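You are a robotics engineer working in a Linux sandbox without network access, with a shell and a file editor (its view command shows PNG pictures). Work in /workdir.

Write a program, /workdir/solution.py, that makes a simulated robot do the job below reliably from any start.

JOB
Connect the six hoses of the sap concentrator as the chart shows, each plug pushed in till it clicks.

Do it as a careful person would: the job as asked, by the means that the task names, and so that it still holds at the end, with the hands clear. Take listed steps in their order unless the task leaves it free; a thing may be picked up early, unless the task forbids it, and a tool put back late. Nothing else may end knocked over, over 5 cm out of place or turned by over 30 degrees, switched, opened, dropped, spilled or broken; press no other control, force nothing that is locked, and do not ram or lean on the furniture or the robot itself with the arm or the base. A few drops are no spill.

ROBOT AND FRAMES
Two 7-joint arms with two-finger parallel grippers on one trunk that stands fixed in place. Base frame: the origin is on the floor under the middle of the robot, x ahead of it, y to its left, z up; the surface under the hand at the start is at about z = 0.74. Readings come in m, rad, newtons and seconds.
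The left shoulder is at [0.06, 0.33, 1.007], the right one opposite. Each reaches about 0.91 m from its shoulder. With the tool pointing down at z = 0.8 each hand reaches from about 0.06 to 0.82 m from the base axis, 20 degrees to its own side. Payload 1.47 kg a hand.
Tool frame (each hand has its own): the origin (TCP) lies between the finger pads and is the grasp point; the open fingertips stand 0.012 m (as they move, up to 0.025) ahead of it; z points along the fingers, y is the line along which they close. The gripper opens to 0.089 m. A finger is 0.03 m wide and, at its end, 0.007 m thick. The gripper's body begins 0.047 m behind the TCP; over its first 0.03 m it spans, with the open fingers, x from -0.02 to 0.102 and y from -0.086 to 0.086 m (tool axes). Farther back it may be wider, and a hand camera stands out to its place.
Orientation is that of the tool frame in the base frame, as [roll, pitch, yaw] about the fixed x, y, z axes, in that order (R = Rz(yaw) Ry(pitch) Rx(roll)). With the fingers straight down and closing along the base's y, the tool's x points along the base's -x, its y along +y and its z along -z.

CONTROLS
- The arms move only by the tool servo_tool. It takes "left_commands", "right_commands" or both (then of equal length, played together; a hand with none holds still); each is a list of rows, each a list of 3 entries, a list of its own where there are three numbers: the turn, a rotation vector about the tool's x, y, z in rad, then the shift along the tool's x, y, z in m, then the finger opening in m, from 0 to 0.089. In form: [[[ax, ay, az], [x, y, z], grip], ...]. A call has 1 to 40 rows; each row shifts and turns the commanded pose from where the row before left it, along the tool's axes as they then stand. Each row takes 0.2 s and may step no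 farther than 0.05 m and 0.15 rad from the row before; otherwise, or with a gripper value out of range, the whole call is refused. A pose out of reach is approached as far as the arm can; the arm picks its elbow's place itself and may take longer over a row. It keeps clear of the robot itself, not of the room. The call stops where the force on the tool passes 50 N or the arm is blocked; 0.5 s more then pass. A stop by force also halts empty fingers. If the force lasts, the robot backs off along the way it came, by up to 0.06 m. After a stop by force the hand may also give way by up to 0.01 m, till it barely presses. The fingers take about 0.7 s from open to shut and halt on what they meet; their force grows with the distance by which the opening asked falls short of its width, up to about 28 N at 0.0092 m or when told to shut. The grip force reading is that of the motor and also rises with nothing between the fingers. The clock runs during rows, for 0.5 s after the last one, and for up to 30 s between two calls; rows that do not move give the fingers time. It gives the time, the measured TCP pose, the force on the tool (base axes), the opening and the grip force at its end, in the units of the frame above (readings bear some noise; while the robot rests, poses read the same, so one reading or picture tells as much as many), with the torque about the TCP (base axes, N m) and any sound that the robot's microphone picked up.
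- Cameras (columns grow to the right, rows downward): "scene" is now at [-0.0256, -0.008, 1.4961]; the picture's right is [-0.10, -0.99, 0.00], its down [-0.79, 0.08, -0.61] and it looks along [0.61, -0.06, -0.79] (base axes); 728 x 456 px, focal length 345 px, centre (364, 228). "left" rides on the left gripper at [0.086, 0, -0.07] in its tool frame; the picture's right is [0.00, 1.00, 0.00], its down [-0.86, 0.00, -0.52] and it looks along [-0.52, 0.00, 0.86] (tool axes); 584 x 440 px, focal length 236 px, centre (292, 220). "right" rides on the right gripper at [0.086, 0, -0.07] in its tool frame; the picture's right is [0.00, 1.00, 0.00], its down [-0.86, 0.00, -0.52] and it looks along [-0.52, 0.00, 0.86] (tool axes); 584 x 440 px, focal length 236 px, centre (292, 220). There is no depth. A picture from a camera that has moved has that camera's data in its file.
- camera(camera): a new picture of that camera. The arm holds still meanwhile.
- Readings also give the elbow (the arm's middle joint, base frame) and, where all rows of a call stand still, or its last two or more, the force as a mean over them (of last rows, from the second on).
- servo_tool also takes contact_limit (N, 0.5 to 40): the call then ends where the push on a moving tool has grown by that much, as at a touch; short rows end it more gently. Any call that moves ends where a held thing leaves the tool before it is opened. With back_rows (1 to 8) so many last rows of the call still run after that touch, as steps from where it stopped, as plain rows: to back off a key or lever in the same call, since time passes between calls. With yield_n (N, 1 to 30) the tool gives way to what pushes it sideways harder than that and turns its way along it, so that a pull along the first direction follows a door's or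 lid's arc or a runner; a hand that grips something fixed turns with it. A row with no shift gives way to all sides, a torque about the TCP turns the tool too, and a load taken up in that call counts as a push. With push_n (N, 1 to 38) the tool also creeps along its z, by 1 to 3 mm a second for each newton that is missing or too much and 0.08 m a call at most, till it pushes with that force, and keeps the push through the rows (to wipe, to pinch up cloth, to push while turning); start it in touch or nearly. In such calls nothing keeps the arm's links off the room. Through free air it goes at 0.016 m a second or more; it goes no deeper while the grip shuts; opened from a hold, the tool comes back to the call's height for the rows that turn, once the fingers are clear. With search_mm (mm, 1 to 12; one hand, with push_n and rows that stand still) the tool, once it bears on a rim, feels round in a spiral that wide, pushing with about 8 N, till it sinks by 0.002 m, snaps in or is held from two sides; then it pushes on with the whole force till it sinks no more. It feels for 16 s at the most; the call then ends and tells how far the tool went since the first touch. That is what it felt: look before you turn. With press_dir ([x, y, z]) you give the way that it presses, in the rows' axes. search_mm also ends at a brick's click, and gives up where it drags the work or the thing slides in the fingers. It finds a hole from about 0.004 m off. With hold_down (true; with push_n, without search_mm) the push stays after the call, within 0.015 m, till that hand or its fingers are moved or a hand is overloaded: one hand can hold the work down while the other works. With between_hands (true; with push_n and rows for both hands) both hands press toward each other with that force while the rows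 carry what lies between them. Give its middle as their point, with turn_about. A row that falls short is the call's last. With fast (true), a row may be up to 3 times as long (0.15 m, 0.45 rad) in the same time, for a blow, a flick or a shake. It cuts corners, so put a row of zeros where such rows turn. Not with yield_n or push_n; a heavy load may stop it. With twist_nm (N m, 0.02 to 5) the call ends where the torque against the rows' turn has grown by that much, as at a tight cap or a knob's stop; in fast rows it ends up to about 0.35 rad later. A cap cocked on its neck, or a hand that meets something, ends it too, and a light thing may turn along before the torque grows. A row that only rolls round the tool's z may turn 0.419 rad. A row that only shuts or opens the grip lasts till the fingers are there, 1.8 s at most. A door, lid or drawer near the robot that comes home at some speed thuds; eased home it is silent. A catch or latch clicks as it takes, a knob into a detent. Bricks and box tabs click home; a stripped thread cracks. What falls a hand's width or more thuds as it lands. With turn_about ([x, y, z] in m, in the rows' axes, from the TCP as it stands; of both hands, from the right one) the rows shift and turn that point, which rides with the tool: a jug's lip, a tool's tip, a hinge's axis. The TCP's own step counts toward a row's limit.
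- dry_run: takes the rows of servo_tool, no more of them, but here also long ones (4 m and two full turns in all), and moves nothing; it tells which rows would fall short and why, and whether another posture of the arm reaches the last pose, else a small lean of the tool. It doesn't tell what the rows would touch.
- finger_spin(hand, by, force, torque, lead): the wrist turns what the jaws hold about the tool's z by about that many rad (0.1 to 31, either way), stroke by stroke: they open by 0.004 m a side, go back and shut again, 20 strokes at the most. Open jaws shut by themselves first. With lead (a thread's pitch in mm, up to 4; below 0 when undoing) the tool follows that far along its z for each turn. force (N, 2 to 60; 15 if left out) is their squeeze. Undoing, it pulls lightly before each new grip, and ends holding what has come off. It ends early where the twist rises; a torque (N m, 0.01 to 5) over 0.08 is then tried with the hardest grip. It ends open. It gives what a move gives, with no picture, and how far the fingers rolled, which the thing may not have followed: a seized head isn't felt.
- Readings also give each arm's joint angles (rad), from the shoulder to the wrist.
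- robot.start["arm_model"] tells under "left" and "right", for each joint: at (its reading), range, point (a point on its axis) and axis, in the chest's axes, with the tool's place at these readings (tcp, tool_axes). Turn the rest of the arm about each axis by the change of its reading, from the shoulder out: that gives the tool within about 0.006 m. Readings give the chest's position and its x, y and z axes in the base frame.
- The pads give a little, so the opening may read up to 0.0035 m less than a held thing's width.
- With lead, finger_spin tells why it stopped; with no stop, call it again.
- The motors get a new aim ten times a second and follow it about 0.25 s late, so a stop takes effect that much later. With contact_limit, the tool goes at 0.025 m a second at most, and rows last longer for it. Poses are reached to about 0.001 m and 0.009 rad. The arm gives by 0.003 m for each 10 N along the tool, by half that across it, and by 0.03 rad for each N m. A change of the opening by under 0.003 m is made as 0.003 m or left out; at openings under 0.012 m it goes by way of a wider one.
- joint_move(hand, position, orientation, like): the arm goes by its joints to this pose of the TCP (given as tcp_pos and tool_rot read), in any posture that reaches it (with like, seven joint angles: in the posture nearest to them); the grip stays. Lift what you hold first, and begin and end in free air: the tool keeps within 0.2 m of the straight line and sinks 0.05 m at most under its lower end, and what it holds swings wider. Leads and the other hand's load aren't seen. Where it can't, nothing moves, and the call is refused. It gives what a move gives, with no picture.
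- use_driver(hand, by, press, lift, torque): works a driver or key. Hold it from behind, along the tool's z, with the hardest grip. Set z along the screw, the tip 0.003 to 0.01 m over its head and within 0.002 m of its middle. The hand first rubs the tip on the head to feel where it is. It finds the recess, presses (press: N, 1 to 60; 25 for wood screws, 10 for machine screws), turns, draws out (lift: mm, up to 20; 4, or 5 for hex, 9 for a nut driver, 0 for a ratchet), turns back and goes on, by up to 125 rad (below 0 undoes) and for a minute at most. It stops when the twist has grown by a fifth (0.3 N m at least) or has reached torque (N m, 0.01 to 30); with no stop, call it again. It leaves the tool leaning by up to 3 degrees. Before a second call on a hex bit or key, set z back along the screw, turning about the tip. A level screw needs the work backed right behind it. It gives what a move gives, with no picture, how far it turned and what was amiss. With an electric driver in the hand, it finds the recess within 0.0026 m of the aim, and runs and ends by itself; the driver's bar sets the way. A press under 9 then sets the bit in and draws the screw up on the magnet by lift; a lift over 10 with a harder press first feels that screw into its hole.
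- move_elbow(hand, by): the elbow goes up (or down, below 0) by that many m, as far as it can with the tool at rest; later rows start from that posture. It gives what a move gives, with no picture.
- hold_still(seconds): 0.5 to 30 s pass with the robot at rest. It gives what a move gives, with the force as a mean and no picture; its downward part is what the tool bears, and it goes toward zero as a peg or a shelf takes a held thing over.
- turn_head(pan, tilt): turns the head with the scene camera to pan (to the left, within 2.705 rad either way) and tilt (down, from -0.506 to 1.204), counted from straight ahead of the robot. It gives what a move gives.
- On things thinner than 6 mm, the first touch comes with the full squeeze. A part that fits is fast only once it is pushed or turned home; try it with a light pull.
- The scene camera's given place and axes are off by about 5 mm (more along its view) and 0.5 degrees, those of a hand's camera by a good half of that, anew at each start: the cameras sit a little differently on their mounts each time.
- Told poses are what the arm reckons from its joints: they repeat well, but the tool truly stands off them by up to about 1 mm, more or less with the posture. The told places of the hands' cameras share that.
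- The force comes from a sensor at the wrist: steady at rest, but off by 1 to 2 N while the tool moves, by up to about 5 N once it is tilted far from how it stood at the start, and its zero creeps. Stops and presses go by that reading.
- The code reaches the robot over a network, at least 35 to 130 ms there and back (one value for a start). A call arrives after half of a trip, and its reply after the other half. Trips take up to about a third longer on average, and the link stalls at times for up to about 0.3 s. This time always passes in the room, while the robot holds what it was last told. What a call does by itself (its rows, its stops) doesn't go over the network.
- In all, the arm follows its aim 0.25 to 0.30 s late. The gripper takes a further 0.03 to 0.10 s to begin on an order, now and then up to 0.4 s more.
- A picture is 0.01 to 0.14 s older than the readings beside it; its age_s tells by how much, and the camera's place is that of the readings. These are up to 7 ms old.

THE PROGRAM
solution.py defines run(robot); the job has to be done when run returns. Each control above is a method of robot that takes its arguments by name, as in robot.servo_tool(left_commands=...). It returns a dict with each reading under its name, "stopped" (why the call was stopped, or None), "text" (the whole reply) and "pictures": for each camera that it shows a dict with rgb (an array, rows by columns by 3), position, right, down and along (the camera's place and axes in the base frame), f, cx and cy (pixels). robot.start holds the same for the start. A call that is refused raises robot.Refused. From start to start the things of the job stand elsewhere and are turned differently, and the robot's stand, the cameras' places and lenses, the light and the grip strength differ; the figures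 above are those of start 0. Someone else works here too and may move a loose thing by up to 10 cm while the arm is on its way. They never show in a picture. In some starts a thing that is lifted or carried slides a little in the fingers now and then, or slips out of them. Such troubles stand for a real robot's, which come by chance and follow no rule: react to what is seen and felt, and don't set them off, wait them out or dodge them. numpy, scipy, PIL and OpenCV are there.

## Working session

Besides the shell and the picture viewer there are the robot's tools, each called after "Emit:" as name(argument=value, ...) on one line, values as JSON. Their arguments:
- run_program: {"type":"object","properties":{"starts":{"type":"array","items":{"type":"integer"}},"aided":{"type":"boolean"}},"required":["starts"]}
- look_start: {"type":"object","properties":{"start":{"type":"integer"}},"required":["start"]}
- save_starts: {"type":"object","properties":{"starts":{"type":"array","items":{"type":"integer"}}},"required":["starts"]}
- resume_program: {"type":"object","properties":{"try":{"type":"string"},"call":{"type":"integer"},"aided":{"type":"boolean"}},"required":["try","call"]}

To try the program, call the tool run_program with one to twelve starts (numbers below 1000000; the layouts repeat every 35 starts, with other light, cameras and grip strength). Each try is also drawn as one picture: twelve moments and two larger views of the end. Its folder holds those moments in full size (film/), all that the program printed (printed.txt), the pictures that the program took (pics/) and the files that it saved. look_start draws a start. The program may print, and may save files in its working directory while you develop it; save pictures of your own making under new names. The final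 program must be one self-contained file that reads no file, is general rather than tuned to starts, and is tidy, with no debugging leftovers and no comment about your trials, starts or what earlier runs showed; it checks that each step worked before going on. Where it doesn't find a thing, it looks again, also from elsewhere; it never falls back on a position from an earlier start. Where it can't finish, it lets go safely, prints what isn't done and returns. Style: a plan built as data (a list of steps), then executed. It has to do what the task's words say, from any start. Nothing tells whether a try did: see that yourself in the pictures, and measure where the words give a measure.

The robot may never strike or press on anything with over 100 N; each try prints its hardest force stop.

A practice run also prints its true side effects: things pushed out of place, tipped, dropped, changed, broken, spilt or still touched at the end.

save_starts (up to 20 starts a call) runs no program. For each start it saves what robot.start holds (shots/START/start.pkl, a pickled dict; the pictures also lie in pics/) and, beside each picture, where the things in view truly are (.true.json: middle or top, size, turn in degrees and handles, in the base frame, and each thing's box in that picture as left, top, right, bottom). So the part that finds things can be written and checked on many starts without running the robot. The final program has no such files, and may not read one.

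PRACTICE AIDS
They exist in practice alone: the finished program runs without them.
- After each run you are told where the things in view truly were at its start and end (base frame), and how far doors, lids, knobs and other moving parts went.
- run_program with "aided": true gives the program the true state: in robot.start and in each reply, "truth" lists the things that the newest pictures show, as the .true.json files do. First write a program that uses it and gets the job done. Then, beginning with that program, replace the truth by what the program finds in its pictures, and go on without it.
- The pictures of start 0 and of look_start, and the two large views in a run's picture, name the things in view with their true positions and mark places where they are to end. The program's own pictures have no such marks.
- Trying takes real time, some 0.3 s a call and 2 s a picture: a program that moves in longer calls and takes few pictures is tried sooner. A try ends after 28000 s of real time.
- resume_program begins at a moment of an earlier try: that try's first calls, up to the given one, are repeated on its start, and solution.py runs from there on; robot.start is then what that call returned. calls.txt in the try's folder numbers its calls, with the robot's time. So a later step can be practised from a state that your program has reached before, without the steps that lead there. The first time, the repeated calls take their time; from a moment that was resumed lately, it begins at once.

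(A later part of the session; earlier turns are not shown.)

Emit:
run_program(starts=[0,5,8,9,10,14,15,17,26,29], aided=true)

```text
start 0: the program ran to its end; ended at 1678 s after 757 calls; force stops 0; side effects: none; picture: runs/024_start0/film.png
truly, at the start (base frame, m): green hose middle [0.541, 0.151, 0.744]; green hose plug middle [0.514, 0.338, 0.747], turned 10.0 degrees; green hose plug middle [0.569, -0.035, 0.747], turned 9.0 degrees; red hose middle [0.617, -0.334, 0.744]; red hose plug middle [0.6, -0.147, 0.747], turned 7.0 degrees; red hose plug middle [0.634, -0.522, 0.747], turned 7.0 degrees; black hose middle [0.372, 0.117, 0.744]; black hose plug middle [0.369, 0.305, 0.747], turned 2.0 degrees; black hose plug middle [0.375, -0.072, 0.747], turned 2.0 degrees; blue hose middle [0.434, -0.328, 0.744]; blue hose plug middle [0.43, -0.14, 0.747], turned 3.0 degrees; blue hose plug middle [0.439, -0.517, 0.747], turned 3.0 degrees; orange hose middle [0.519, 0.032, 0.744]; orange hose plug middle [0.487, 0.218, 0.747], turned 12.0 degrees; orange hose plug middle [0.551, -0.154, 0.747], turned 12.0 degrees; yellow hose middle [0.546, -0.224, 0.744]
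truly, at the end (base frame, m): green hose middle [0.521, 0.157, 0.78]; green hose plug middle [0.585, 0.288, 0.796], turned -42.0 degrees; green hose plug middle [0.615, 0.055, 0.796], turned -79.0 degrees; red hose middle [0.519, 0.089, 0.782]; red hose plug middle [0.598, 0.184, 0.796], turned -61.0 degrees; red hose plug middle [0.622, 0.005, 0.796], turned -94.0 degrees; black hose middle [0.531, 0.019, 0.78]; black hose plug middle [0.605, 0.134, 0.796], turned -54.0 degrees; black hose plug middle [0.631, -0.064, 0.796], turned -131.0 degrees; blue hose middle [0.54, -0.467, 0.803]; blue hose plug middle [0.662, -0.353, 0.797], turned -103.0 degrees; blue hose plug middle [0.529, -0.571, 0.747], turned 128.0 degrees; orange hose middle [0.593, -0.309, 0.789]; orange hose plug middle [0.644, -0.163, 0.796], turned 2.0 degrees; orange hose plug middle [0.679, -0.434, 0.796], turned -95.0 degrees; yellow hose middle [0.59, -0.375, 0.781]
seated 10 moves 30 wall 4744

start 5: the program ran to its end; ended at 1011 s after 478 calls; force stops 1, the hardest at 50 N; side effects: none; picture: runs/024_start5/film.png
truly, at the start (base frame, m): green hose middle [0.345, 0.221, 0.744]; green hose plug middle [0.35, 0.41, 0.747], turned 0.0 degrees; green hose plug middle [0.341, 0.033, 0.747], turned 0.0 degrees; red hose middle [0.433, -0.228, 0.744]; red hose plug middle [0.367, -0.052, 0.747], turned 22.0 degrees; red hose plug middle [0.498, -0.405, 0.747], turned 22.0 degrees; black hose middle [0.246, 0.027, 0.744]; black hose plug middle [0.236, 0.215, 0.747], turned 4.0 degrees; black hose plug middle [0.257, -0.161, 0.747], turned 4.0 degrees; blue hose middle [0.375, -0.436, 0.744]; blue hose plug middle [0.429, -0.256, 0.747], turned -15.0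 degrees; blue hose plug middle [0.32, -0.617, 0.747], turned -17.0 degrees; orange hose middle [0.477, 0.15, 0.744]; orange hose plug middle [0.447, 0.336, 0.747], turned 12.0 degrees; orange hose plug middle [0.507, -0.036, 0.747], turned 11.0 degrees; yellow hose middle [0.339, -0.239, 0.745]
truly, at the end (base frame, m): green hose middle [0.423, 0.165, 0.782]; green hose plug middle [0.496, 0.289, 0.796], turned -9.0 degrees; green hose plug middle [0.511, 0.055, 0.796], turned -87.0 degrees; red hose middle [0.418, 0.096, 0.78]; red hose plug middle [0.503, 0.184, 0.796], turned -80.0 degrees; red hose plug middle [0.514, 0.005, 0.796], turned -88.0 degrees; black hose middle [0.423, 0.024, 0.784]; black hose plug middle [0.505, 0.135, 0.796], turned -175.0 degrees; black hose plug middle [0.518, -0.065, 0.796], turned -156.0 degrees; blue hose middle [0.448, -0.236, 0.785]; blue hose plug middle [0.52, -0.115, 0.796], turned -63.0 degrees; blue hose plug middle [0.536, -0.354, 0.796], turned -150.0 degrees; orange hose middle [0.464, -0.309, 0.792]; orange hose plug middle [0.524, -0.165, 0.796], turned 94.0 degrees; orange hose plug middle [0.541, -0.438, 0.796], turned 94.0 degrees; yellow hose middle [0.456, -0.372, 0.78]
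seated 12 moves 18 wall 2995

start 8: the program ran to its end; ended at 1711 s after 797 calls; force stops 1, the hardest at 50 N; side effects: none; picture: runs/024_start8/film.png
truly, at the start (base frame, m): green hose middle [0.5, 0.042, 0.747]; green hose plug middle [0.475, 0.229, 0.747], turned 2.0 degrees; green hose plug middle [0.515, -0.146, 0.747], turned 0.0 degrees; red hose middle [0.438, -0.481, 0.746]; red hose plug middle [0.413, -0.295, 0.747], turned -115.0 degrees; red hose plug middle [0.464, -0.668, 0.747], turned 7.0 degrees; black hose middle [0.53, 0.16, 0.744]; black hose plug middle [0.516, 0.348, 0.747], turned 6.0 degrees; black hose plug middle [0.544, -0.028, 0.747], turned 10.0 degrees; blue hose middle [0.327, -0.285, 0.744]; blue hose plug middle [0.336, -0.097, 0.747], turned -1.0 degrees; blue hose plug middle [0.318, -0.474, 0.747], turned -2.0 degrees; orange hose middle [0.501, 0.054, 0.747]; orange hose plug middle [0.519, 0.233, 0.748], turned -7.0 degrees; orange hose plug middle [0.456, -0.125, 0.747], turned -21.0 degrees; yellow hose middle [0.39, -0.482, 0.744]
truly, at the end (base frame, m): green hose middle [0.547, 0.079, 0.78]; green hose plug middle [0.648, 0.184, 0.796], turned -39.0 degrees; green hose plug middle [0.604, -0.047, 0.796], turned -125.0 degrees; red hose middle [0.514, 0.06, 0.772]; red hose plug middle [0.59, -0.094, 0.796], turned -60.0 degrees; red hose plug middle [0.493, 0.243, 0.748], turned 93.0 degrees; black hose middle [0.512, -0.054, 0.8]; black hose plug middle [0.619, 0.032, 0.796], turned -100.0 degrees; black hose plug middle [0.582, -0.165, 0.796], turned -101.0 degrees; blue hose middle [0.473, -0.313, 0.783]; blue hose plug middle [0.528, -0.45, 0.796], turned -29.0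 degrees; blue hose plug middle [0.573, -0.214, 0.796], turned 112.0 degrees; orange hose middle [0.469, -0.388, 0.79]; orange hose plug middle [0.512, -0.531, 0.796], turned -145.0 degrees; orange hose plug middle [0.563, -0.263, 0.796], turned -109.0 degrees; yellow hose middle [0.449, -0.445, 0.776]
seated 10 moves 30 wall 5148

start 9: the program ran to its end; ended at 1056 s after 461 calls; force stops 0; side effects: none; picture: runs/024_start9/film.png
truly, at the start (base frame, m): green hose middle [0.654, 0.316, 0.746]; green hose plug middle [0.735, 0.485, 0.747], turned 114.0 degrees; green hose plug middle [0.577, 0.146, 0.747], turned -23.0 degrees; red hose middle [0.552, -0.293, 0.744]; red hose plug middle [0.571, -0.106, 0.747], turned -4.0 degrees; red hose plug middle [0.533, -0.481, 0.747], turned -4.0 degrees; black hose middle [0.564, 0.174, 0.744]; black hose plug middle [0.553, 0.363, 0.747], turned 4.0 degrees; black hose plug middle [0.575, -0.014, 0.747], turned 4.0 degrees; blue hose middle [0.377, -0.315, 0.744]; blue hose plug middle [0.378, -0.127, 0.747], turned 1.0 degrees; blue hose plug middle [0.376, -0.504, 0.747], turned 1.0 degrees; orange hose middle [0.632, 0.286, 0.744]; orange hose plug middle [0.647, 0.475, 0.747], turned 3.0 degrees; orange hose plug middle [0.62, 0.097, 0.747], turned -1.0 degrees; yellow hose middle [0.49, -0.181, 0.744]
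truly, at the end (base frame, m): green hose middle [0.599, 0.219, 0.782]; green hose plug middle [0.697, 0.321, 0.796], turned 82.0 degrees; green hose plug middle [0.66, 0.089, 0.796], turned 81.0 degrees; red hose middle [0.574, 0.143, 0.79]; red hose plug middle [0.68, 0.217, 0.796], turned -99.0 degrees; red hose plug middle [0.652, 0.039, 0.796], turned -98.0 degrees; black hose middle [0.57, 0.078, 0.778]; black hose plug middle [0.672, 0.168, 0.796], turned -12.0 degrees; black hose plug middle [0.641, -0.03, 0.796], turned -100.0 degrees; blue hose middle [0.538, -0.181, 0.78]; blue hose plug middle [0.595, -0.316, 0.796], turned -33.0 degrees; blue hose plug middle [0.633, -0.079, 0.796], turned -129.0 degrees; orange hose middle [0.535, -0.256, 0.791]; orange hose plug middle [0.625, -0.129, 0.796], turned -83.0 degrees; orange hose plug middle [0.582, -0.398, 0.796], turned -4.0 degrees; yellow hose middle [0.514, -0.315, 0.781]
seated 12 moves 15 wall 3306

start 10: the program ran to its end; ended at 1543 s after 694 calls; force stops 0; side effects: none; picture: runs/024_start10/film.png
truly, at the start (base frame, m): green hose middle [0.584, 0.172, 0.746]; green hose plug middle [0.583, 0.361, 0.747], turned 2.0 degrees; green hose plug middle [0.587, -0.016, 0.747], turned -88.0 degrees; red hose middle [0.503, -0.488, 0.744]; red hose plug middle [0.514, -0.3, 0.747], turned 1.0 degrees; red hose plug middle [0.499, -0.677, 0.747], turned 6.0 degrees; black hose middle [0.424, 0.166, 0.744]; black hose plug middle [0.491, 0.342, 0.747], turned -20.0 degrees; black hose plug middle [0.356, -0.01, 0.747], turned -20.0 degrees; blue hose middle [0.278, -0.401, 0.744]; blue hose plug middle [0.295, -0.214, 0.747], turned -3.0 degrees; blue hose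 plug middle [0.262, -0.589, 0.747], turned -4.0 degrees; orange hose middle [0.539, -0.046, 0.744]; orange hose plug middle [0.605, 0.131, 0.747], turned 85.0 degrees; orange hose plug middle [0.474, -0.223, 0.747], turned -18.0 degrees; yellow hose middle [0.405, -0.316, 0.744]
truly, at the end (base frame, m): green hose middle [0.531, 0.1, 0.779]; green hose plug middle [0.631, 0.205, 0.796], turned -47.0 degrees; green hose plug middle [0.59, -0.026, 0.796], turned -101.0 degrees; red hose middle [0.508, 0.034, 0.78]; red hose plug middle [0.582, -0.075, 0.796], turned 69.0 degrees; red hose plug middle [0.613, 0.102, 0.796], turned 80.0 degrees; black hose middle [0.497, -0.037, 0.775]; black hose plug middle [0.604, 0.053, 0.796], turned 1.0 degrees; black hose plug middle [0.564, -0.143, 0.795], turned -151.0 degrees; blue hose middle [0.463, -0.292, 0.791]; blue hose plug middle [0.52, -0.43, 0.796], turned 16.0 degrees; blue hose plug middle [0.561, -0.194, 0.796], turned -107.0 degrees; orange hose middle [0.454, -0.097, 0.764]; orange hose plug middle [0.408, 0.079, 0.748], turned -91.0 degrees; orange hose plug middle [0.547, -0.241, 0.796], turned 34.0 degrees; yellow hose middle [0.438, -0.428, 0.783]
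seated 9 moves 30 wall 4347

start 14: the program ran to its end; ended at 764 s after 349 calls; force stops 0; side effects: none; picture: runs/024_start14/film.png
truly, at the start (base frame, m): green hose middle [0.429, 0.195, 0.746]; green hose plug middle [0.364, 0.371, 0.747], turned 13.0 degrees; green hose plug middle [0.531, 0.039, 0.747], turned -48.0 degrees; red hose middle [0.619, -0.308, 0.747]; red hose plug middle [0.58, -0.125, 0.747], turned 29.0 degrees; red hose plug middle [0.607, -0.492, 0.747], turned -104.0 degrees; black hose middle [0.328, 0.009, 0.744]; black hose plug middle [0.302, 0.196, 0.747], turned 9.0 degrees; black hose plug middle [0.353, -0.178, 0.747], turned 9.0 degrees; blue hose middle [0.487, -0.423, 0.744]; blue hose plug middle [0.426, -0.245, 0.747], turned 21.0 degrees; blue hose plug middle [0.548, -0.601, 0.747], turned 20.0 degrees; orange hose middle [0.469, 0.106, 0.744]; orange hose plug middle [0.447, 0.292, 0.747], turned 10.0 degrees; orange hose plug middle [0.484, -0.082, 0.747], turned 6.0 degrees; yellow hose middle [0.618, -0.357, 0.744]
truly, at the end (base frame, m): green hose middle [0.495, 0.168, 0.78]; green hose plug middle [0.558, 0.299, 0.796], turned -25.0 degrees; green hose plug middle [0.59, 0.066, 0.796], turned -143.0 degrees; red hose middle [0.508, -0.314, 0.746]; red hose plug middle [0.476, -0.128, 0.747], turned 18.0 degrees; red hose plug middle [0.523, -0.502, 0.747], turned 5.0 degrees; black hose middle [0.506, 0.03, 0.781]; black hose plug middle [0.579, 0.146, 0.796], turned -117.0 degrees; black hose plug middle [0.606, -0.052, 0.796], turned -92.0 degrees; blue hose middle [0.55, -0.228, 0.783]; blue hose plug middle [0.645, -0.34, 0.796], turned -6.0 degrees; blue hose plug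 middle [0.613, -0.102, 0.796], turned -160.0 degrees; orange hose middle [0.572, -0.3, 0.782]; orange hose plug middle [0.656, -0.422, 0.796], turned -83.0 degrees; orange hose plug middle [0.619, -0.152, 0.796], turned 146.0 degrees; yellow hose middle [0.515, -0.365, 0.744]
seated 8 moves 13 wall 2288

start 15: the program ran to its end; ended at 980 s after 419 calls; force stops 0; side effects: none; picture: runs/024_start15/film.png
truly, at the start (base frame, m): green hose middle [0.474, -0.048, 0.746]; green hose plug middle [0.445, 0.138, 0.747], turned -77.0 degrees; green hose plug middle [0.495, -0.236, 0.747], turned 135.0 degrees; red hose middle [0.46, -0.341, 0.744]; red hose plug middle [0.557, -0.179, 0.747], turned -19.0 degrees; red hose plug middle [0.365, -0.504, 0.747], turned -26.0 degrees; black hose middle [0.485, 0.173, 0.744]; black hose plug middle [0.512, 0.359, 0.747], turned -7.0 degrees; black hose plug middle [0.458, -0.014, 0.747], turned 29.0 degrees; blue hose middle [0.283, -0.486, 0.744]; blue hose plug middle [0.323, -0.302, 0.747], turned -11.0 degrees; blue hose plug middle [0.242, -0.67, 0.747], turned -11.0 degrees; orange hose middle [0.541, 0.036, 0.747]; orange hose plug middle [0.64, 0.195, 0.747], turned 156.0 degrees; orange hose plug middle [0.423, -0.111, 0.747], turned -42.0 degrees; yellow hose middle [0.451, -0.538, 0.744]
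truly, at the end (base frame, m): green hose middle [0.546, 0.045, 0.783]; green hose plug middle [0.654, 0.143, 0.796], turned 13.0 degrees; green hose plug middle [0.598, -0.085, 0.796], turned -115.0 degrees; red hose middle [0.522, -0.018, 0.777]; red hose plug middle [0.586, -0.133, 0.796], turned -10.0 degrees; red hose plug middle [0.629, 0.041, 0.796], turned -129.0 degrees; black hose middle [0.505, -0.087, 0.784]; black hose plug middle [0.617, -0.007, 0.796], turned -100.0 degrees; black hose plug middle [0.569, -0.201, 0.796], turned -130.0 degrees; blue hose middle [0.451, -0.344, 0.787]; blue hose plug middle [0.499, -0.483, 0.796], turned 167.0 degrees; blue hose plug middle [0.557, -0.25, 0.796], turned -169.0 degrees; orange hose middle [0.444, -0.417, 0.787]; orange hose plug middle [0.479, -0.563, 0.796], turned 76.0 degrees; orange hose plug middle [0.545, -0.299, 0.796], turned 77.0 degrees; yellow hose middle [0.42, -0.474, 0.778]
seated 12 moves 13 wall 2940

start 17: the program ran to its end; ended at 1077 s after 507 calls; force stops 0; side effects: none; picture: runs/024_start17/film.png
truly, at the start (base frame, m): green hose middle [0.547, 0.109, 0.744]; green hose plug middle [0.547, 0.297, 0.747], turned 1.0 degrees; green hose plug middle [0.548, -0.08, 0.747], turned 1.0 degrees; red hose middle [0.49, -0.601, 0.744]; red hose plug middle [0.459, -0.417, 0.747], turned 180.0 degrees; red hose plug middle [0.539, -0.783, 0.747], turned 16.0 degrees; black hose middle [0.398, 0.053, 0.744]; black hose plug middle [0.441, 0.237, 0.747], turned -12.0 degrees; black hose plug middle [0.355, -0.13, 0.747], turned -12.0 degrees; blue hose middle [0.364, -0.544, 0.744]; blue hose plug middle [0.329, -0.359, 0.747], turned 13.0 degrees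; blue hose plug middle [0.4, -0.729, 0.747], turned 12.0 degrees; orange hose middle [0.489, 0.018, 0.744]; orange hose plug middle [0.51, 0.206, 0.747], turned -4.0 degrees; orange hose plug middle [0.469, -0.169, 0.747], turned -4.0 degrees; yellow hose middle [0.45, -0.461, 0.744]
truly, at the end (base frame, m): green hose middle [0.505, 0.047, 0.78]; green hose plug middle [0.571, -0.075, 0.796], turned -55.0 degrees; green hose plug middle [0.598, 0.158, 0.796], turned 91.0 degrees; red hose middle [0.485, -0.021, 0.784]; red hose plug middle [0.586, 0.054, 0.796], turned 83.0 degrees; red hose plug middle [0.565, -0.125, 0.796], turned 83.0 degrees; black hose middle [0.481, -0.09, 0.78]; black hose plug middle [0.58, 0.004, 0.796], turned -54.0 degrees; black hose plug middle [0.557, -0.194, 0.796], turned -106.0 degrees; blue hose middle [0.459, -0.349, 0.785]; blue hose plug middle [0.551, -0.244, 0.796], turned 102.0 degrees; blue hose plug middle [0.524, -0.482, 0.796], turned 91.0 degrees; orange hose middle [0.461, -0.423, 0.791]; orange hose plug middle [0.546, -0.294, 0.796], turned -95.0 degrees; orange hose plug middle [0.514, -0.565, 0.796], turned 100.0 degrees; yellow hose middle [0.443, -0.486, 0.78]
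seated 12 moves 16 wall 3237

start 26: the program ran to its end; ended at 1215 s after 556 calls; force stops 0; side effects: none; picture: runs/024_start26/film.png
truly, at the start (base frame, m): green hose middle [0.604, 0.064, 0.744]; green hose plug middle [0.624, 0.252, 0.747], turned -1.0 degrees; green hose plug middle [0.593, -0.124, 0.747], turned 3.0 degrees; red hose middle [0.533, -0.339, 0.744]; red hose plug middle [0.55, -0.154, 0.747], turned 8.0 degrees; red hose plug middle [0.458, -0.505, 0.747], turned -34.0 degrees; black hose middle [0.557, 0.285, 0.744]; black hose plug middle [0.534, 0.473, 0.747], turned 8.0 degrees; black hose plug middle [0.58, 0.098, 0.747], turned 8.0 degrees; blue hose middle [0.454, -0.236, 0.744]; blue hose plug middle [0.454, -0.048, 0.747], turned 2.0 degrees; blue hose plug middle [0.456, -0.425, 0.747], turned 2.0 degrees; orange hose middle [0.641, 0.172, 0.744]; orange hose plug middle [0.652, 0.36, 0.747], turned 5.0 degrees; orange hose plug middle [0.622, -0.016, 0.747], turned -2.0 degrees; yellow hose middle [0.596, -0.405, 0.744]
truly, at the end (base frame, m): green hose middle [0.586, 0.192, 0.784]; green hose plug middle [0.666, 0.312, 0.796], turned 52.0 degrees; green hose plug middle [0.67, 0.077, 0.796], turned 93.0 degrees; red hose middle [0.578, 0.122, 0.784]; red hose plug middle [0.668, 0.207, 0.796], turned 172.0 degrees; red hose plug middle [0.671, 0.027, 0.796], turned -126.0 degrees; black hose middle [0.584, 0.05, 0.778]; black hose plug middle [0.673, -0.043, 0.796], turned -62.0 degrees; black hose plug middle [0.669, 0.157, 0.796], turned 111.0 degrees; blue hose middle [0.597, -0.21, 0.783]; blue hose plug middle [0.678, -0.333, 0.796], turned 13.0 degrees; blue hose plug middle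 [0.674, -0.093, 0.796], turned 157.0 degrees; orange hose middle [0.607, -0.283, 0.787]; orange hose plug middle [0.68, -0.416, 0.796], turned 89.0 degrees; orange hose plug middle [0.675, -0.143, 0.796], turned -146.0 degrees; yellow hose middle [0.599, -0.347, 0.778]
seated 12 moves 21 wall 3741

start 29: the program ran to its end; ended at 1544 s after 705 calls; force stops 0; side effects: none; picture: runs/024_start29/film.png
truly, at the start (base frame, m): green hose middle [0.487, 0.228, 0.745]; green hose plug middle [0.435, 0.409, 0.747], turned 18.0 degrees; green hose plug middle [0.549, 0.051, 0.747], turned -67.0 degrees; red hose middle [0.398, -0.258, 0.745]; red hose plug middle [0.387, -0.071, 0.747], turned 30.0 degrees; red hose plug middle [0.365, -0.441, 0.747], turned -105.0 degrees; black hose middle [0.407, 0.017, 0.744]; black hose plug middle [0.332, 0.19, 0.747], turned 26.0 degrees; black hose plug middle [0.481, -0.156, 0.747], turned 26.0 degrees; blue hose middle [0.378, -0.391, 0.744]; blue hose plug middle [0.335, -0.209, 0.747], turned 10.0 degrees; blue hose plug middle [0.425, -0.574, 0.747], turned 11.0 degrees; orange hose middle [0.525, 0.074, 0.745]; orange hose plug middle [0.469, 0.253, 0.747], turned -95.0 degrees; orange hose plug middle [0.571, -0.109, 0.747], turned 16.0 degrees; yellow hose middle [0.407, -0.289, 0.747]
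truly, at the end (base frame, m): green hose middle [0.485, 0.129, 0.779]; green hose plug middle [0.554, 0.257, 0.796], turned -34.0 degrees; green hose plug middle [0.576, 0.023, 0.796], turned -125.0 degrees; red hose middle [0.479, 0.06, 0.783]; red hose plug middle [0.559, 0.153, 0.796], turned -89.0 degrees; red hose plug middle [0.58, -0.027, 0.796], turned -103.0 degrees; black hose middle [0.49, -0.01, 0.781]; black hose plug middle [0.568, 0.103, 0.796], turned -32.0 degrees; black hose plug middle [0.587, -0.096, 0.796], turned -105.0 degrees; blue hose middle [0.52, -0.27, 0.78]; blue hose plug middle [0.609, -0.385, 0.796], turned -52.0 degrees; blue hose plug middle [0.591, -0.146, 0.796], turned -89.0 degrees; orange hose middle [0.54, -0.34, 0.788]; orange hose plug middle [0.622, -0.468, 0.796], turned -85.0 degrees; orange hose plug middle [0.596, -0.196, 0.796], turned -84.0 degrees; yellow hose middle [0.534, -0.405, 0.787]
seated 10 moves 30 wall 4534
```

```bash
cd /workdir && ls && ls runs | tail -30 && wc -l src/*.py && cat dev/build.sh && cat dev/debug.py
```

```text
bak
dev
log.txt
pics
runs
shots
solution.py
src
start0
tmp
013_start33
014_start16
015_start16
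016_start0
016_start1
016_start2
016_start3
016_start4
016_start5
017_start3
018_start3
019_start3
020_start3
021_start3
022_start11
022_start12
022_start6
022_start7
022_start8
023_start15
024_start0
024_start10
024_start14
024_start15
024_start17
024_start26
024_start29
024_start5
024_start8
024_start9
  139 src/a_head.py
  181 src/b_motion.py
  101 src/c_machine.py
  293 src/d_hoses.py
  362 src/e_moves.py
  392 src/f_job.py
 1468 total
#!/bin/bash
# build.sh [limit] [inhand] [resume-tuple]
cd /workdir
cat src/[a-z]_*.py > solution.py
if [ -n "$1" ]; then cat dev/debug.py >> solution.py; echo "LIMIT=$1; INHAND=${2:-0}; RESUME=${3:-None}" >> solution.py; fi
python -c "import ast;ast.parse(open('solution.py').read())" && python solution.py && wc -l solution.py


# ================= development logging =================
import pickle, time, traceback, builtins
np.set_printoptions(precision=3, suppress=True, linewidth=220)
_F = open('log.txt', 'w'); _E = []; _S = {'n': 0, 't': 0.0, 'truth': None}
def log(*a):
    builtins.print(f"[{_S['n']:3d} {_S['t']:6.1f}]", *a, file=_F, flush=True)
print = lambda *a: log('PRINT', *a)
def ev(kind, **k):
    _E.append(dict(kind=kind, n=_S['n'], t=_S['t'], **k))
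class Done(BaseException): pass
class Proxy:
    def __init__(s, r): s.r = r; s.start = r.start; s.Refused = r.Refused
    def __getattr__(s, name):
        f = getattr(s.r, name)
        def call(**k):
            _S['n'] += 1
            try: r = f(**k)
            except s.Refused as e:
                log('  ', name, 'REFUSED', e); raise
            _S['t'] = r.get('t', _S['t'])
            if r.get('truth'): _S['truth'] = r['truth']
            if name == 'camera': _S['pic'] = _S['n']; return r
            if name == 'dry_run':
                if any('short' in x for x in r): log('   dry_run', r['text'][:300].replace('\n', ' | '))
                return r
            h = k.get('hand') or ('left' if 'left_commands' in k else 'right')
            o = {a: b for a, b in k.items() if a in ('contact_limit', 'push_n', 'search_mm')}
            loc = _S['job'].machine.local(r[h + '_tcp_pos']) * 1000 if _S.get('job') and _S['job'].machine else np.zeros(3)
            F = np.array(r.get(h + '_mean force', r[h + '_contact_force']))
            if _S.get('job') and _S['job'].machine: F = _S['job'].machine.basis @ F
            log('  ', name[:5], h[0], len(k.get(h + '_commands', [])), o or '', np.round(loc, 1), 'F', np.round(F, 1), 'w %.1f' % (r[h + '_grip_width'] * 1000),
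                *(['STOP', r['stopped'][:110]] if r.get('stopped') else []), *(['HEARD', r['heard']] if r.get('heard') else []))
            if 'search_mm' in k: log('     ', [l for l in r['text'].split('\n') if not l.startswith(('left', 'right', 'chest', 'head', 't:'))])
            return r
        return call
def wrapm(name, before=None, after=None):
    f = getattr(Job, name)
    def g(self, *a, **k):
        c = before(self, *a, **k) if before else None
        r = f(self, *a, **k)
        if after: after(self, r, c, *a, **k)
        return r
    setattr(Job, name, g)
_init = Job.__init__
def _i(self, robot):
    _init(self, robot); _S['job'] = self
    if RESUME:
        st = pickle.load(open(RESUME[0], 'rb')); c = [e for e in st if e['kind'] == 'cal'][0]
        self.machine, self.fixes, self.edges = Machine(*c['machine']), c['fixes'], c['edges']; _cal(self, 0, 0)
        self.seated = set([e for e in st if e['kind'] == 'survey' and e['n'] <= RESUME[1] + 8][-1]['seated'])
Job.__init__ = _i
def _cal(j, r, c, *a):
    m = j.machine; ev('cal', machine=(*m.origin[:2], m.heading, m.origin[2]), fixes=j.fixes, edges=j.edges); log('CAL', m.origin, m.heading / DEG, np.array(j.edges))
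wrapm('locate', after=_cal)
def _sv(j, r, fresh):
    if fresh:
        T = r.table; ev('survey', seated=set(j.seated), plugs={c: [tuple(p) for p in T.plugs[c]] for c in CHART}, paths=T.paths)
        log('SURVEY', len(j.seated), *[f"{c[:3]}{len(T.plugs[c])}/{len(T.paths[c])}" for c in CHART])
        pickle.dump(_E, open('log.pkl', 'wb'))
wrapm('survey', before=lambda j: j.chooser is None, after=_sv)
def _at(j, action, moves):
    m = moves[0]; g = m.grip
    if sum(e['kind'] == 'move' for e in _E) >= LIMIT: raise Done()
    log('MOVE', action.__name__, g.colour, g.hand, 'cost %.2f' % m.cost, m.socket, 'over %.3f' % g.overhang, j.machine.local(g.pose.point), 'w %.0f' % (wrist_angle(g.hand, g.pose.point, g.pose.heading) / DEG), '->', j.machine.local(m.route[-1].point), 'w %.0f' % (wrist_angle(g.hand, m.route[-1].point, m.route[-1].heading) / DEG))
    ev('move', action=action.__name__, colour=g.colour, hand=g.hand, socket=m.socket, route=[p.flat() for p in [g.pose, *m.route]])
wrapm('attempt', before=_at)
def _truth(j, colour, point):
    c = [t for t in (_S['truth'] or []) if t['name'] == colour + ' hose plug']
    return min(c, key=lambda t: np.linalg.norm(t['centre'] - point)) if c else None
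def _sp(j, r, c, grip):
    t = _truth(j, grip.colour, r.plug.front); A = plug_axes(r.plug.heading, r.plug.pitch)
    log('  SIGHT pitch %.1f' % (r.plug.pitch / DEG), 'moved', np.round((r.plug.front - grip.plug.front) @ A * 1000, 1), *(['err', np.round((r.plug.front - 0.0065 * A[:, 0] - t['centre']) @ A * 1000, 1), t['tilt']] if t else []))
wrapm('sight_plug', after=_sp)
def inhand(j, tag):
    if j.held and j.held.offset is not None and INHAND:
        h = j.held.grip.hand; j.look(h); p = j.arms.pose(h); t = _truth(j, j.held.grip.colour, p.point)
        e = ((t['centre'] - p.point) @ p.axes - j.held.offset - [0.0065, 0, 0]) * 1000 if t else None
        ev('inhand', tag=tag, hand=h, colour=j.held.grip.colour, offset=j.held.offset, pose=p.flat(), truth=t, tilt=j.held.grip.pose.tilt)
        log('  INHAND', tag, np.round(j.held.offset * 1000, 1), *(['err', np.round(e, 1), t['tilt']] if t else []))
wrapm('take', after=lambda j, r, c, m: inhand(j, 'take'))
wrapm('push_home', before=lambda j, *a: inhand(j, 'gate'))
_fit0 = fit_plug
def fit_plug(plug, views):
    p = _fit0(plug, views); j = _S['job']
    ev('fit', plug=tuple(plug), result=p and tuple(p), hand=views[0].name, truth=_truth(j, plug.colour, plug.front))
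    log('  FIT', *(['pitch %.1f h %.1f' % (p.pitch / DEG, j.machine.local(p.front)[2] * 1000)] if p else ['none']))
    return p
_rock0 = Job.rock_in
def _rock(j, hand, home, forces):
    _S['rocks'] = _S.get('rocks', 0) + (forces[0] == 16)
    return _rock0(j, hand, home, forces[:1] if INHAND == 2 and forces[0] == 16 and _S['rocks'] % 3 == 0 else forces)
Job.rock_in = _rock
wrapm('push_from_behind', before=lambda j, *a: log('  BEHIND'))
_run = run
def run(robot):
    t0 = time.time()
    try: _run(Proxy(robot))
    except Done: log('LIMIT')
    except Exception: log(traceback.format_exc()); builtins.print('CRASH')
    pickle.dump(_E, open('log.pkl', 'wb'))
    j = _S['job']; builtins.print('seated', len(j.seated), 'moves', sum(e['kind'] == 'move' for e in _E), 'wall %.0f' % (time.time() - t0))
```

```bash
cd /workdir && cat src/a_head.py src/b_motion.py
```

```text
"""Connects the six hoses of the sap concentrator as its chart shows."""
import itertools
from collections import namedtuple
from functools import partial

import cv2
import numpy as np
from scipy import ndimage, optimize
from scipy.spatial.transform import Rotation

DEG = np.pi / 180
UP = np.array([0.0, 0.0, 1.0])

# Sockets by their distance from the leftmost one, along the row of panels.
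SOCKETS = {
    "sap tank out": 0.0, "filter in": 0.105, "filter out": 0.155,
    "pump in": 0.235, "pump out": 0.285, "membrane feed": 0.355,
    "membrane water": 0.405, "membrane sweet": 0.455, "sweet tank in": 0.543,
    "water tank in": 0.645, "valve in": 0.728, "valve out": 0.778,
}
CHART = {
    "green": ("sap tank out", "pump in"),
    "red": ("pump out", "filter in"),
    "black": ("filter out", "membrane feed"),
    "blue": ("membrane water", "water tank in"),
    "orange": ("membrane sweet", "valve in"),
    "yellow": ("valve out", "sweet tank in"),
}
ROW = np.array(list(SOCKETS.values()))

TABLE_Z = 0.74
MACHINE_ENDS = (-0.082, 0.84)
SOCKET_HEIGHT = 0.0555
RING_RADIUS = 0.0095
# A plug along its axis, from the front of its body: the pin lies ahead, the taper behind.
PIN_LENGTH, PIN_RADIUS = 0.017, 0.0037
BODY_LENGTH, BODY_RADIUS = 0.024, 0.007
PLUG_LENGTH, TAPER_RADIUS = 0.030, 0.004
HOSE_LENGTH, HOSE_RADIUS = 0.335, 0.0035
# Hue, its leeway and saturation, all measured against the table's own colour.
TINTS = {"red": (1 * DEG, 16 * DEG, 1.4), "orange": (27 * DEG, 16 * DEG, 1.2), "yellow": (57 * DEG, 19 * DEG, 1.1),
         "green": (142 * DEG, 30 * DEG, 0.9), "blue": (-136 * DEG, 30 * DEG, 1.3)}
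SHOULDERS = {"left": np.array([0.06, 0.33, 1.007]), "right": np.array([0.06, -0.33, 1.007])}
OPEN = 0.089


# ---------------------------------------------------------------- geometry

def wrap(angle):
    return (angle + np.pi) % (2 * np.pi) - np.pi


def along(heading):
    return np.array([np.cos(heading), np.sin(heading), 0.0])


def bearing(vector):
    return float(np.arctan2(vector[1], vector[0]))


class Pose(namedtuple("Pose", "point heading tilt roll", defaults=(0.0, 0.0))):
    """A downward tool. Its camera looks toward `heading`, which counts whole turns of
    the wrist; `tilt` leans the fingers that way and `roll` leans them to the left."""

    @property
    def axes(self):
        (ch, ct, cr), (sh, st, sr) = np.cos(self[1:]), np.sin(self[1:])
        ahead, left = np.array([ch * ct, sh * ct, st]), np.array([-sh, ch, 0.0])
        down = np.array([ch * st, sh * st, -ct])
        return np.array([-ahead, cr * left - sr * down, cr * down + sr * left]).T

    def moved(self, shift):
        return self._replace(point=self.point + shift)

    def at_height(self, z):
        return self._replace(point=np.array([self.point[0], self.point[1], z]))

    def flat(self):
        return np.array([*self.point, self.heading, self.tilt, self.roll])


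class Machine:
    """The row of panels: s runs along it to the right, d away from it, h above the table."""

    def __init__(self, x, y, heading, table=TABLE_Z):
        self.origin = np.array([x, y, table])
        self.heading = heading
        self.inward = along(heading)
        self.right = along(heading - np.pi / 2)
        self.basis = np.array([self.right, -self.inward, UP])

    def point(self, s, d, h=0.0):
        return self.origin + np.stack(np.broadcast_arrays(s, d, h), -1) @ self.basis

    def local(self, point):
        return (np.asarray(point) - self.origin) @ self.basis.T

    def socket(self, name):
        return self.point(SOCKETS[name], 0.0, SOCKET_HEIGHT)


class View:
    """A picture with the camera that took it; `fix` corrects the camera's mounting."""

    def __init__(self, picture, name, fix=np.zeros(6)):
        self.name = name
        self.picture = picture
        self.rgb = np.asarray(picture["rgb"], np.float32)
        self.focal = float(picture["f"])
        self.centre = np.array([picture["cx"], picture["cy"]]) - 0.5
        told = np.array([picture["right"], picture["down"], picture["along"]]).T
        self.told = (np.array(picture["position"], float), Rotation.from_matrix(told).as_matrix())
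        self.correct(fix)

    def correct(self, fix):
        position, axes = self.told
        self.position = position + axes @ fix[:3]
        self.axes = axes @ Rotation.from_rotvec(fix[3:]).as_matrix()

    def project(self, points):
        seen = (np.asarray(points) - self.position) @ self.axes
        return self.centre + self.focal * seen[..., :2] / np.maximum(seen[..., 2:], 1e-3)

    def onto(self, pixels, point, normal):
        """Where the rays through these pixels meet a plane."""
        flat = (np.asarray(pixels) - self.centre) / self.focal
        rays = np.concatenate([flat, np.ones_like(flat[..., :1])], -1) @ self.axes.T
        return self.position + rays * (((point - self.position) @ normal) / (rays @ normal))[..., None]

    def inside(self, pixels, margin=1):
        size = np.array(self.rgb.shape[1::-1])
        return np.all((pixels >= margin) & (pixels <= size - 1 - margin), -1)


def sample(image, pixels):
    """Bilinear values of an image at an array of rows of pixels."""
    return cv2.remap(image, pixels.astype(np.float32), None, cv2.INTER_LINEAR,
                     borderMode=cv2.BORDER_REPLICATE)


# ---------------------------------------------------------------- motion

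WRIST_RANGE, ELBOW_HELP = 175 * DEG, 36 * DEG


class Trouble(Exception):
    """A step did not go as meant."""


def wrist_angle(hand, point, heading):
    """How far the wrist is wound: its joint allows nearly 0 to one whole turn."""
    return heading - bearing(point - SHOULDERS[hand])


def wound(hand, point, heading, near=np.pi):
    """The heading, give or take whole turns, that winds the wrist nearest to `near`."""
    return heading + 2 * np.pi * round((near - wrist_angle(hand, point, heading)) / (2 * np.pi))


def windings(hand, pose):
    """The pose with each winding of the wrist that the elbow can help it into."""
    heading = wound(hand, pose.point, pose.heading)
    headings = [heading + turn for turn in (0.0, -2 * np.pi, 2 * np.pi)]
    return [pose._replace(heading=heading) for heading in headings
            if abs(wrist_angle(hand, pose.point, heading) - np.pi) < WRIST_RANGE + ELBOW_HELP]


def relaxed(hand, pose):
    """The pose turned just so far that the wrist is clear of its stops."""
    angle = wrist_angle(hand, pose.point, pose.heading)
    return pose._replace(heading=pose.heading - angle + np.clip(angle, 10 * DEG, 350 * DEG))


def arm_span(hand, pose):
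    """The distance from the shoulder to the wrist."""
    x, y, z = pose.point - 0.247 * pose.axes[:, 2] - SHOULDERS[hand]
    return float(np.hypot(np.hypot(x, y) - 0.076, z))


def effort(hand, pose):
    """0 for a pose well within the arm's range, 1 at its limit."""
    span = arm_span(hand, pose)
    strain = abs(wrist_angle(hand, pose.point, pose.heading) - np.pi) - WRIST_RANGE
    across = -np.sign(SHOULDERS[hand][1]) * bearing(pose.point - SHOULDERS[hand])
    leeway = ELBOW_HELP * np.interp(span, [0.43, 0.57, 0.64], [1.0, 0.65, 0.25])
    return max(0.0, (span - 0.52) / 0.12, (0.22 - span) / 0.1, strain / leeway, (across - 45 * DEG) / (35 * DEG))


def leaning(hand, pose):
    """The pose with the fingers leaning outward where the arm would not reach otherwise."""
    lean = np.clip((arm_span(hand, pose) - 0.59) / 0.2, 0.0, 25 * DEG)
    angle = wrist_angle(hand, pose.point, pose.heading)
    return pose._replace(tilt=pose.tilt + lean * np.cos(angle), roll=pose.roll - lean * np.sin(angle))


def posture(hand, pose):
    """Joint angles near this pose with the whole arm in one upright plane."""
    upper, fore = 0.298, 0.351
    offset = pose.point - SHOULDERS[hand]
    out, up = np.hypot(*offset[:2]) - 0.076, offset[2] + 0.247
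    bend = np.arccos(np.clip((out ** 2 + up ** 2 - upper ** 2 - fore ** 2) / (2 * upper * fore), -1, 1))
    shoulder = np.arctan2(out, up) - np.arctan2(fore * np.sin(bend), upper + fore * np.cos(bend)) - 10 * DEG
    elbow = bend + 23 * DEG
    side = np.sign(SHOULDERS[hand][1])
    wrist = np.clip(wrist_angle(hand, pose.point, pose.heading) - np.pi, -3.0, 3.0)
    return [float(angle) for angle in
            (-side * bearing(offset), shoulder, 0, elbow, 0, np.pi - shoulder - elbow, side * wrist)]


def rows_between(poses, grip):
    rows = []
    for before, after in zip(poses, poses[1:]):
        axes = before.axes
        turn = Rotation.from_matrix(axes.T @ after.axes).as_rotvec()
        rows.append([turn.tolist(), (axes.T @ (after.point - before.point)).tolist(), float(grip)])
    return rows


def interpolate(waypoints, step, turn, smooth=1):
    """Poses along the waypoints, at most `step` and `turn` apart, each the mean of `smooth` in a row."""
    flat = np.array([pose.flat() for pose in waypoints])
    change = np.diff(flat, axis=0)
    length = np.maximum(np.linalg.norm(change[:, :3], axis=1) / step,
                        np.abs(change[:, 3:]).sum(1) / turn) + 1e-6
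    marks = np.concatenate([[0.0], np.cumsum(length)])
    where = np.pad(np.linspace(0.0, marks[-1], int(np.ceil(marks[-1])) + 1), smooth - 1, mode="edge")
    dense = [np.convolve(np.interp(where, marks, column), np.ones(smooth) / smooth, "valid") for column in flat.T]
    return [Pose(row[:3], *row[3:]) for row in np.transpose(dense)]


def mismatch(pose, other):
    """The distance and the angle between two poses."""
    difference = np.abs(pose.flat() - other.flat())
    return np.linalg.norm(difference[:3]), difference[3:].max()


class Arms:
    """Moves the hands and keeps their latest readings."""

    def __init__(self, robot):
        self.robot = robot
        self.reading = robot.start
        self.grip = {hand: min(OPEN, self.width(hand)) for hand in SHOULDERS}

    def pose(self, hand):
        point = np.array(self.reading[hand + "_tcp_pos"])
        axes = Rotation.from_euler("xyz", self.reading[hand + "_tool_rot"]).as_matrix()
        heading, pitch, roll = Rotation.from_matrix(axes * [-1.0, 1.0, -1.0]).as_euler("ZYX")
        joint = self.reading[hand + "_joint angles"][6]
        near = np.pi + (joint if hand == "left" else -joint)
        return Pose(point, wound(hand, point, heading, near), -pitch, roll)

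    def width(self, hand):
        return self.reading[hand + "_grip_width"]

    def force(self, hand):
        return np.array(self.reading.get(hand + "_mean force", self.reading[hand + "_contact_force"]))

    def servo(self, rows, **options):
        self.reading = self.robot.servo_tool(
            **{hand + "_commands": part for hand, part in rows.items()}, **options)
        return self.reading["stopped"]

    def still(self, hand, count):
        return [[[0.0] * 3, [0.0] * 3, float(self.grip[hand])] for _ in range(count)]

    def set_grip(self, hand, opening):
        self.grip[hand] = opening
        self.servo({hand: self.still(hand, 2)})

    def travel(self, paths, step=0.045, turn=0.14, smooth=3, **options):
        """Takes each hand through its waypoints; tells why it stopped, if it did."""
        rows = {hand: rows_between(interpolate([self.pose(hand), *path], step, turn, smooth), self.grip[hand])
                for hand, path in paths.items()}
        count = max(map(len, rows.values()))
        for hand, part in rows.items():
            part += self.still(hand, count - len(part))
        for first in range(0, count, 40):
            stopped = self.servo({hand: part[first:first + 40] for hand, part in rows.items()}, **options)
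            if stopped:
                return stopped
        for hand, path in paths.items():
            distance, angle = mismatch(self.pose(hand), path[-1])
            if distance > 0.012 or angle > 0.08:
                return f"the {hand} hand fell short"
        return None

    def move(self, hand, *path, **options):
        stopped = self.travel({hand: path}, **options)
        if stopped:
            raise Trouble(stopped)

    def move_exactly(self, hand, pose, **options):
        self.move(hand, pose, **options)
        for _ in range(2):
            distance, angle = mismatch(self.pose(hand), pose)
            if distance + 0.03 * angle > 0.0007:
                self.move(hand, pose, smooth=1)

    def can_follow(self, hand, *path):
        poses = interpolate([self.pose(hand), *path], 0.12, 0.5)
        try:
            reply = self.robot.dry_run(**{hand + "_commands": rows_between(poses, self.grip[hand])})
        except self.robot.Refused:
            return False
        return not any("fall short" in key for key in reply)

    def swing(self, hand, pose):
        """Goes to a pose high over the table by the joints, which also sets the elbow upright."""
        for _ in range(3):
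            try:
                self.reading = self.robot.joint_move(
                    hand=hand, position=pose.point.tolist(), like=posture(hand, pose),
                    orientation=Rotation.from_matrix(pose.axes).as_euler("xyz").tolist())
            except self.robot.Refused:
                continue
            if self.reading["stopped"]:
                raise Trouble(self.reading["stopped"])
            return
        self.move(hand, pose)
```

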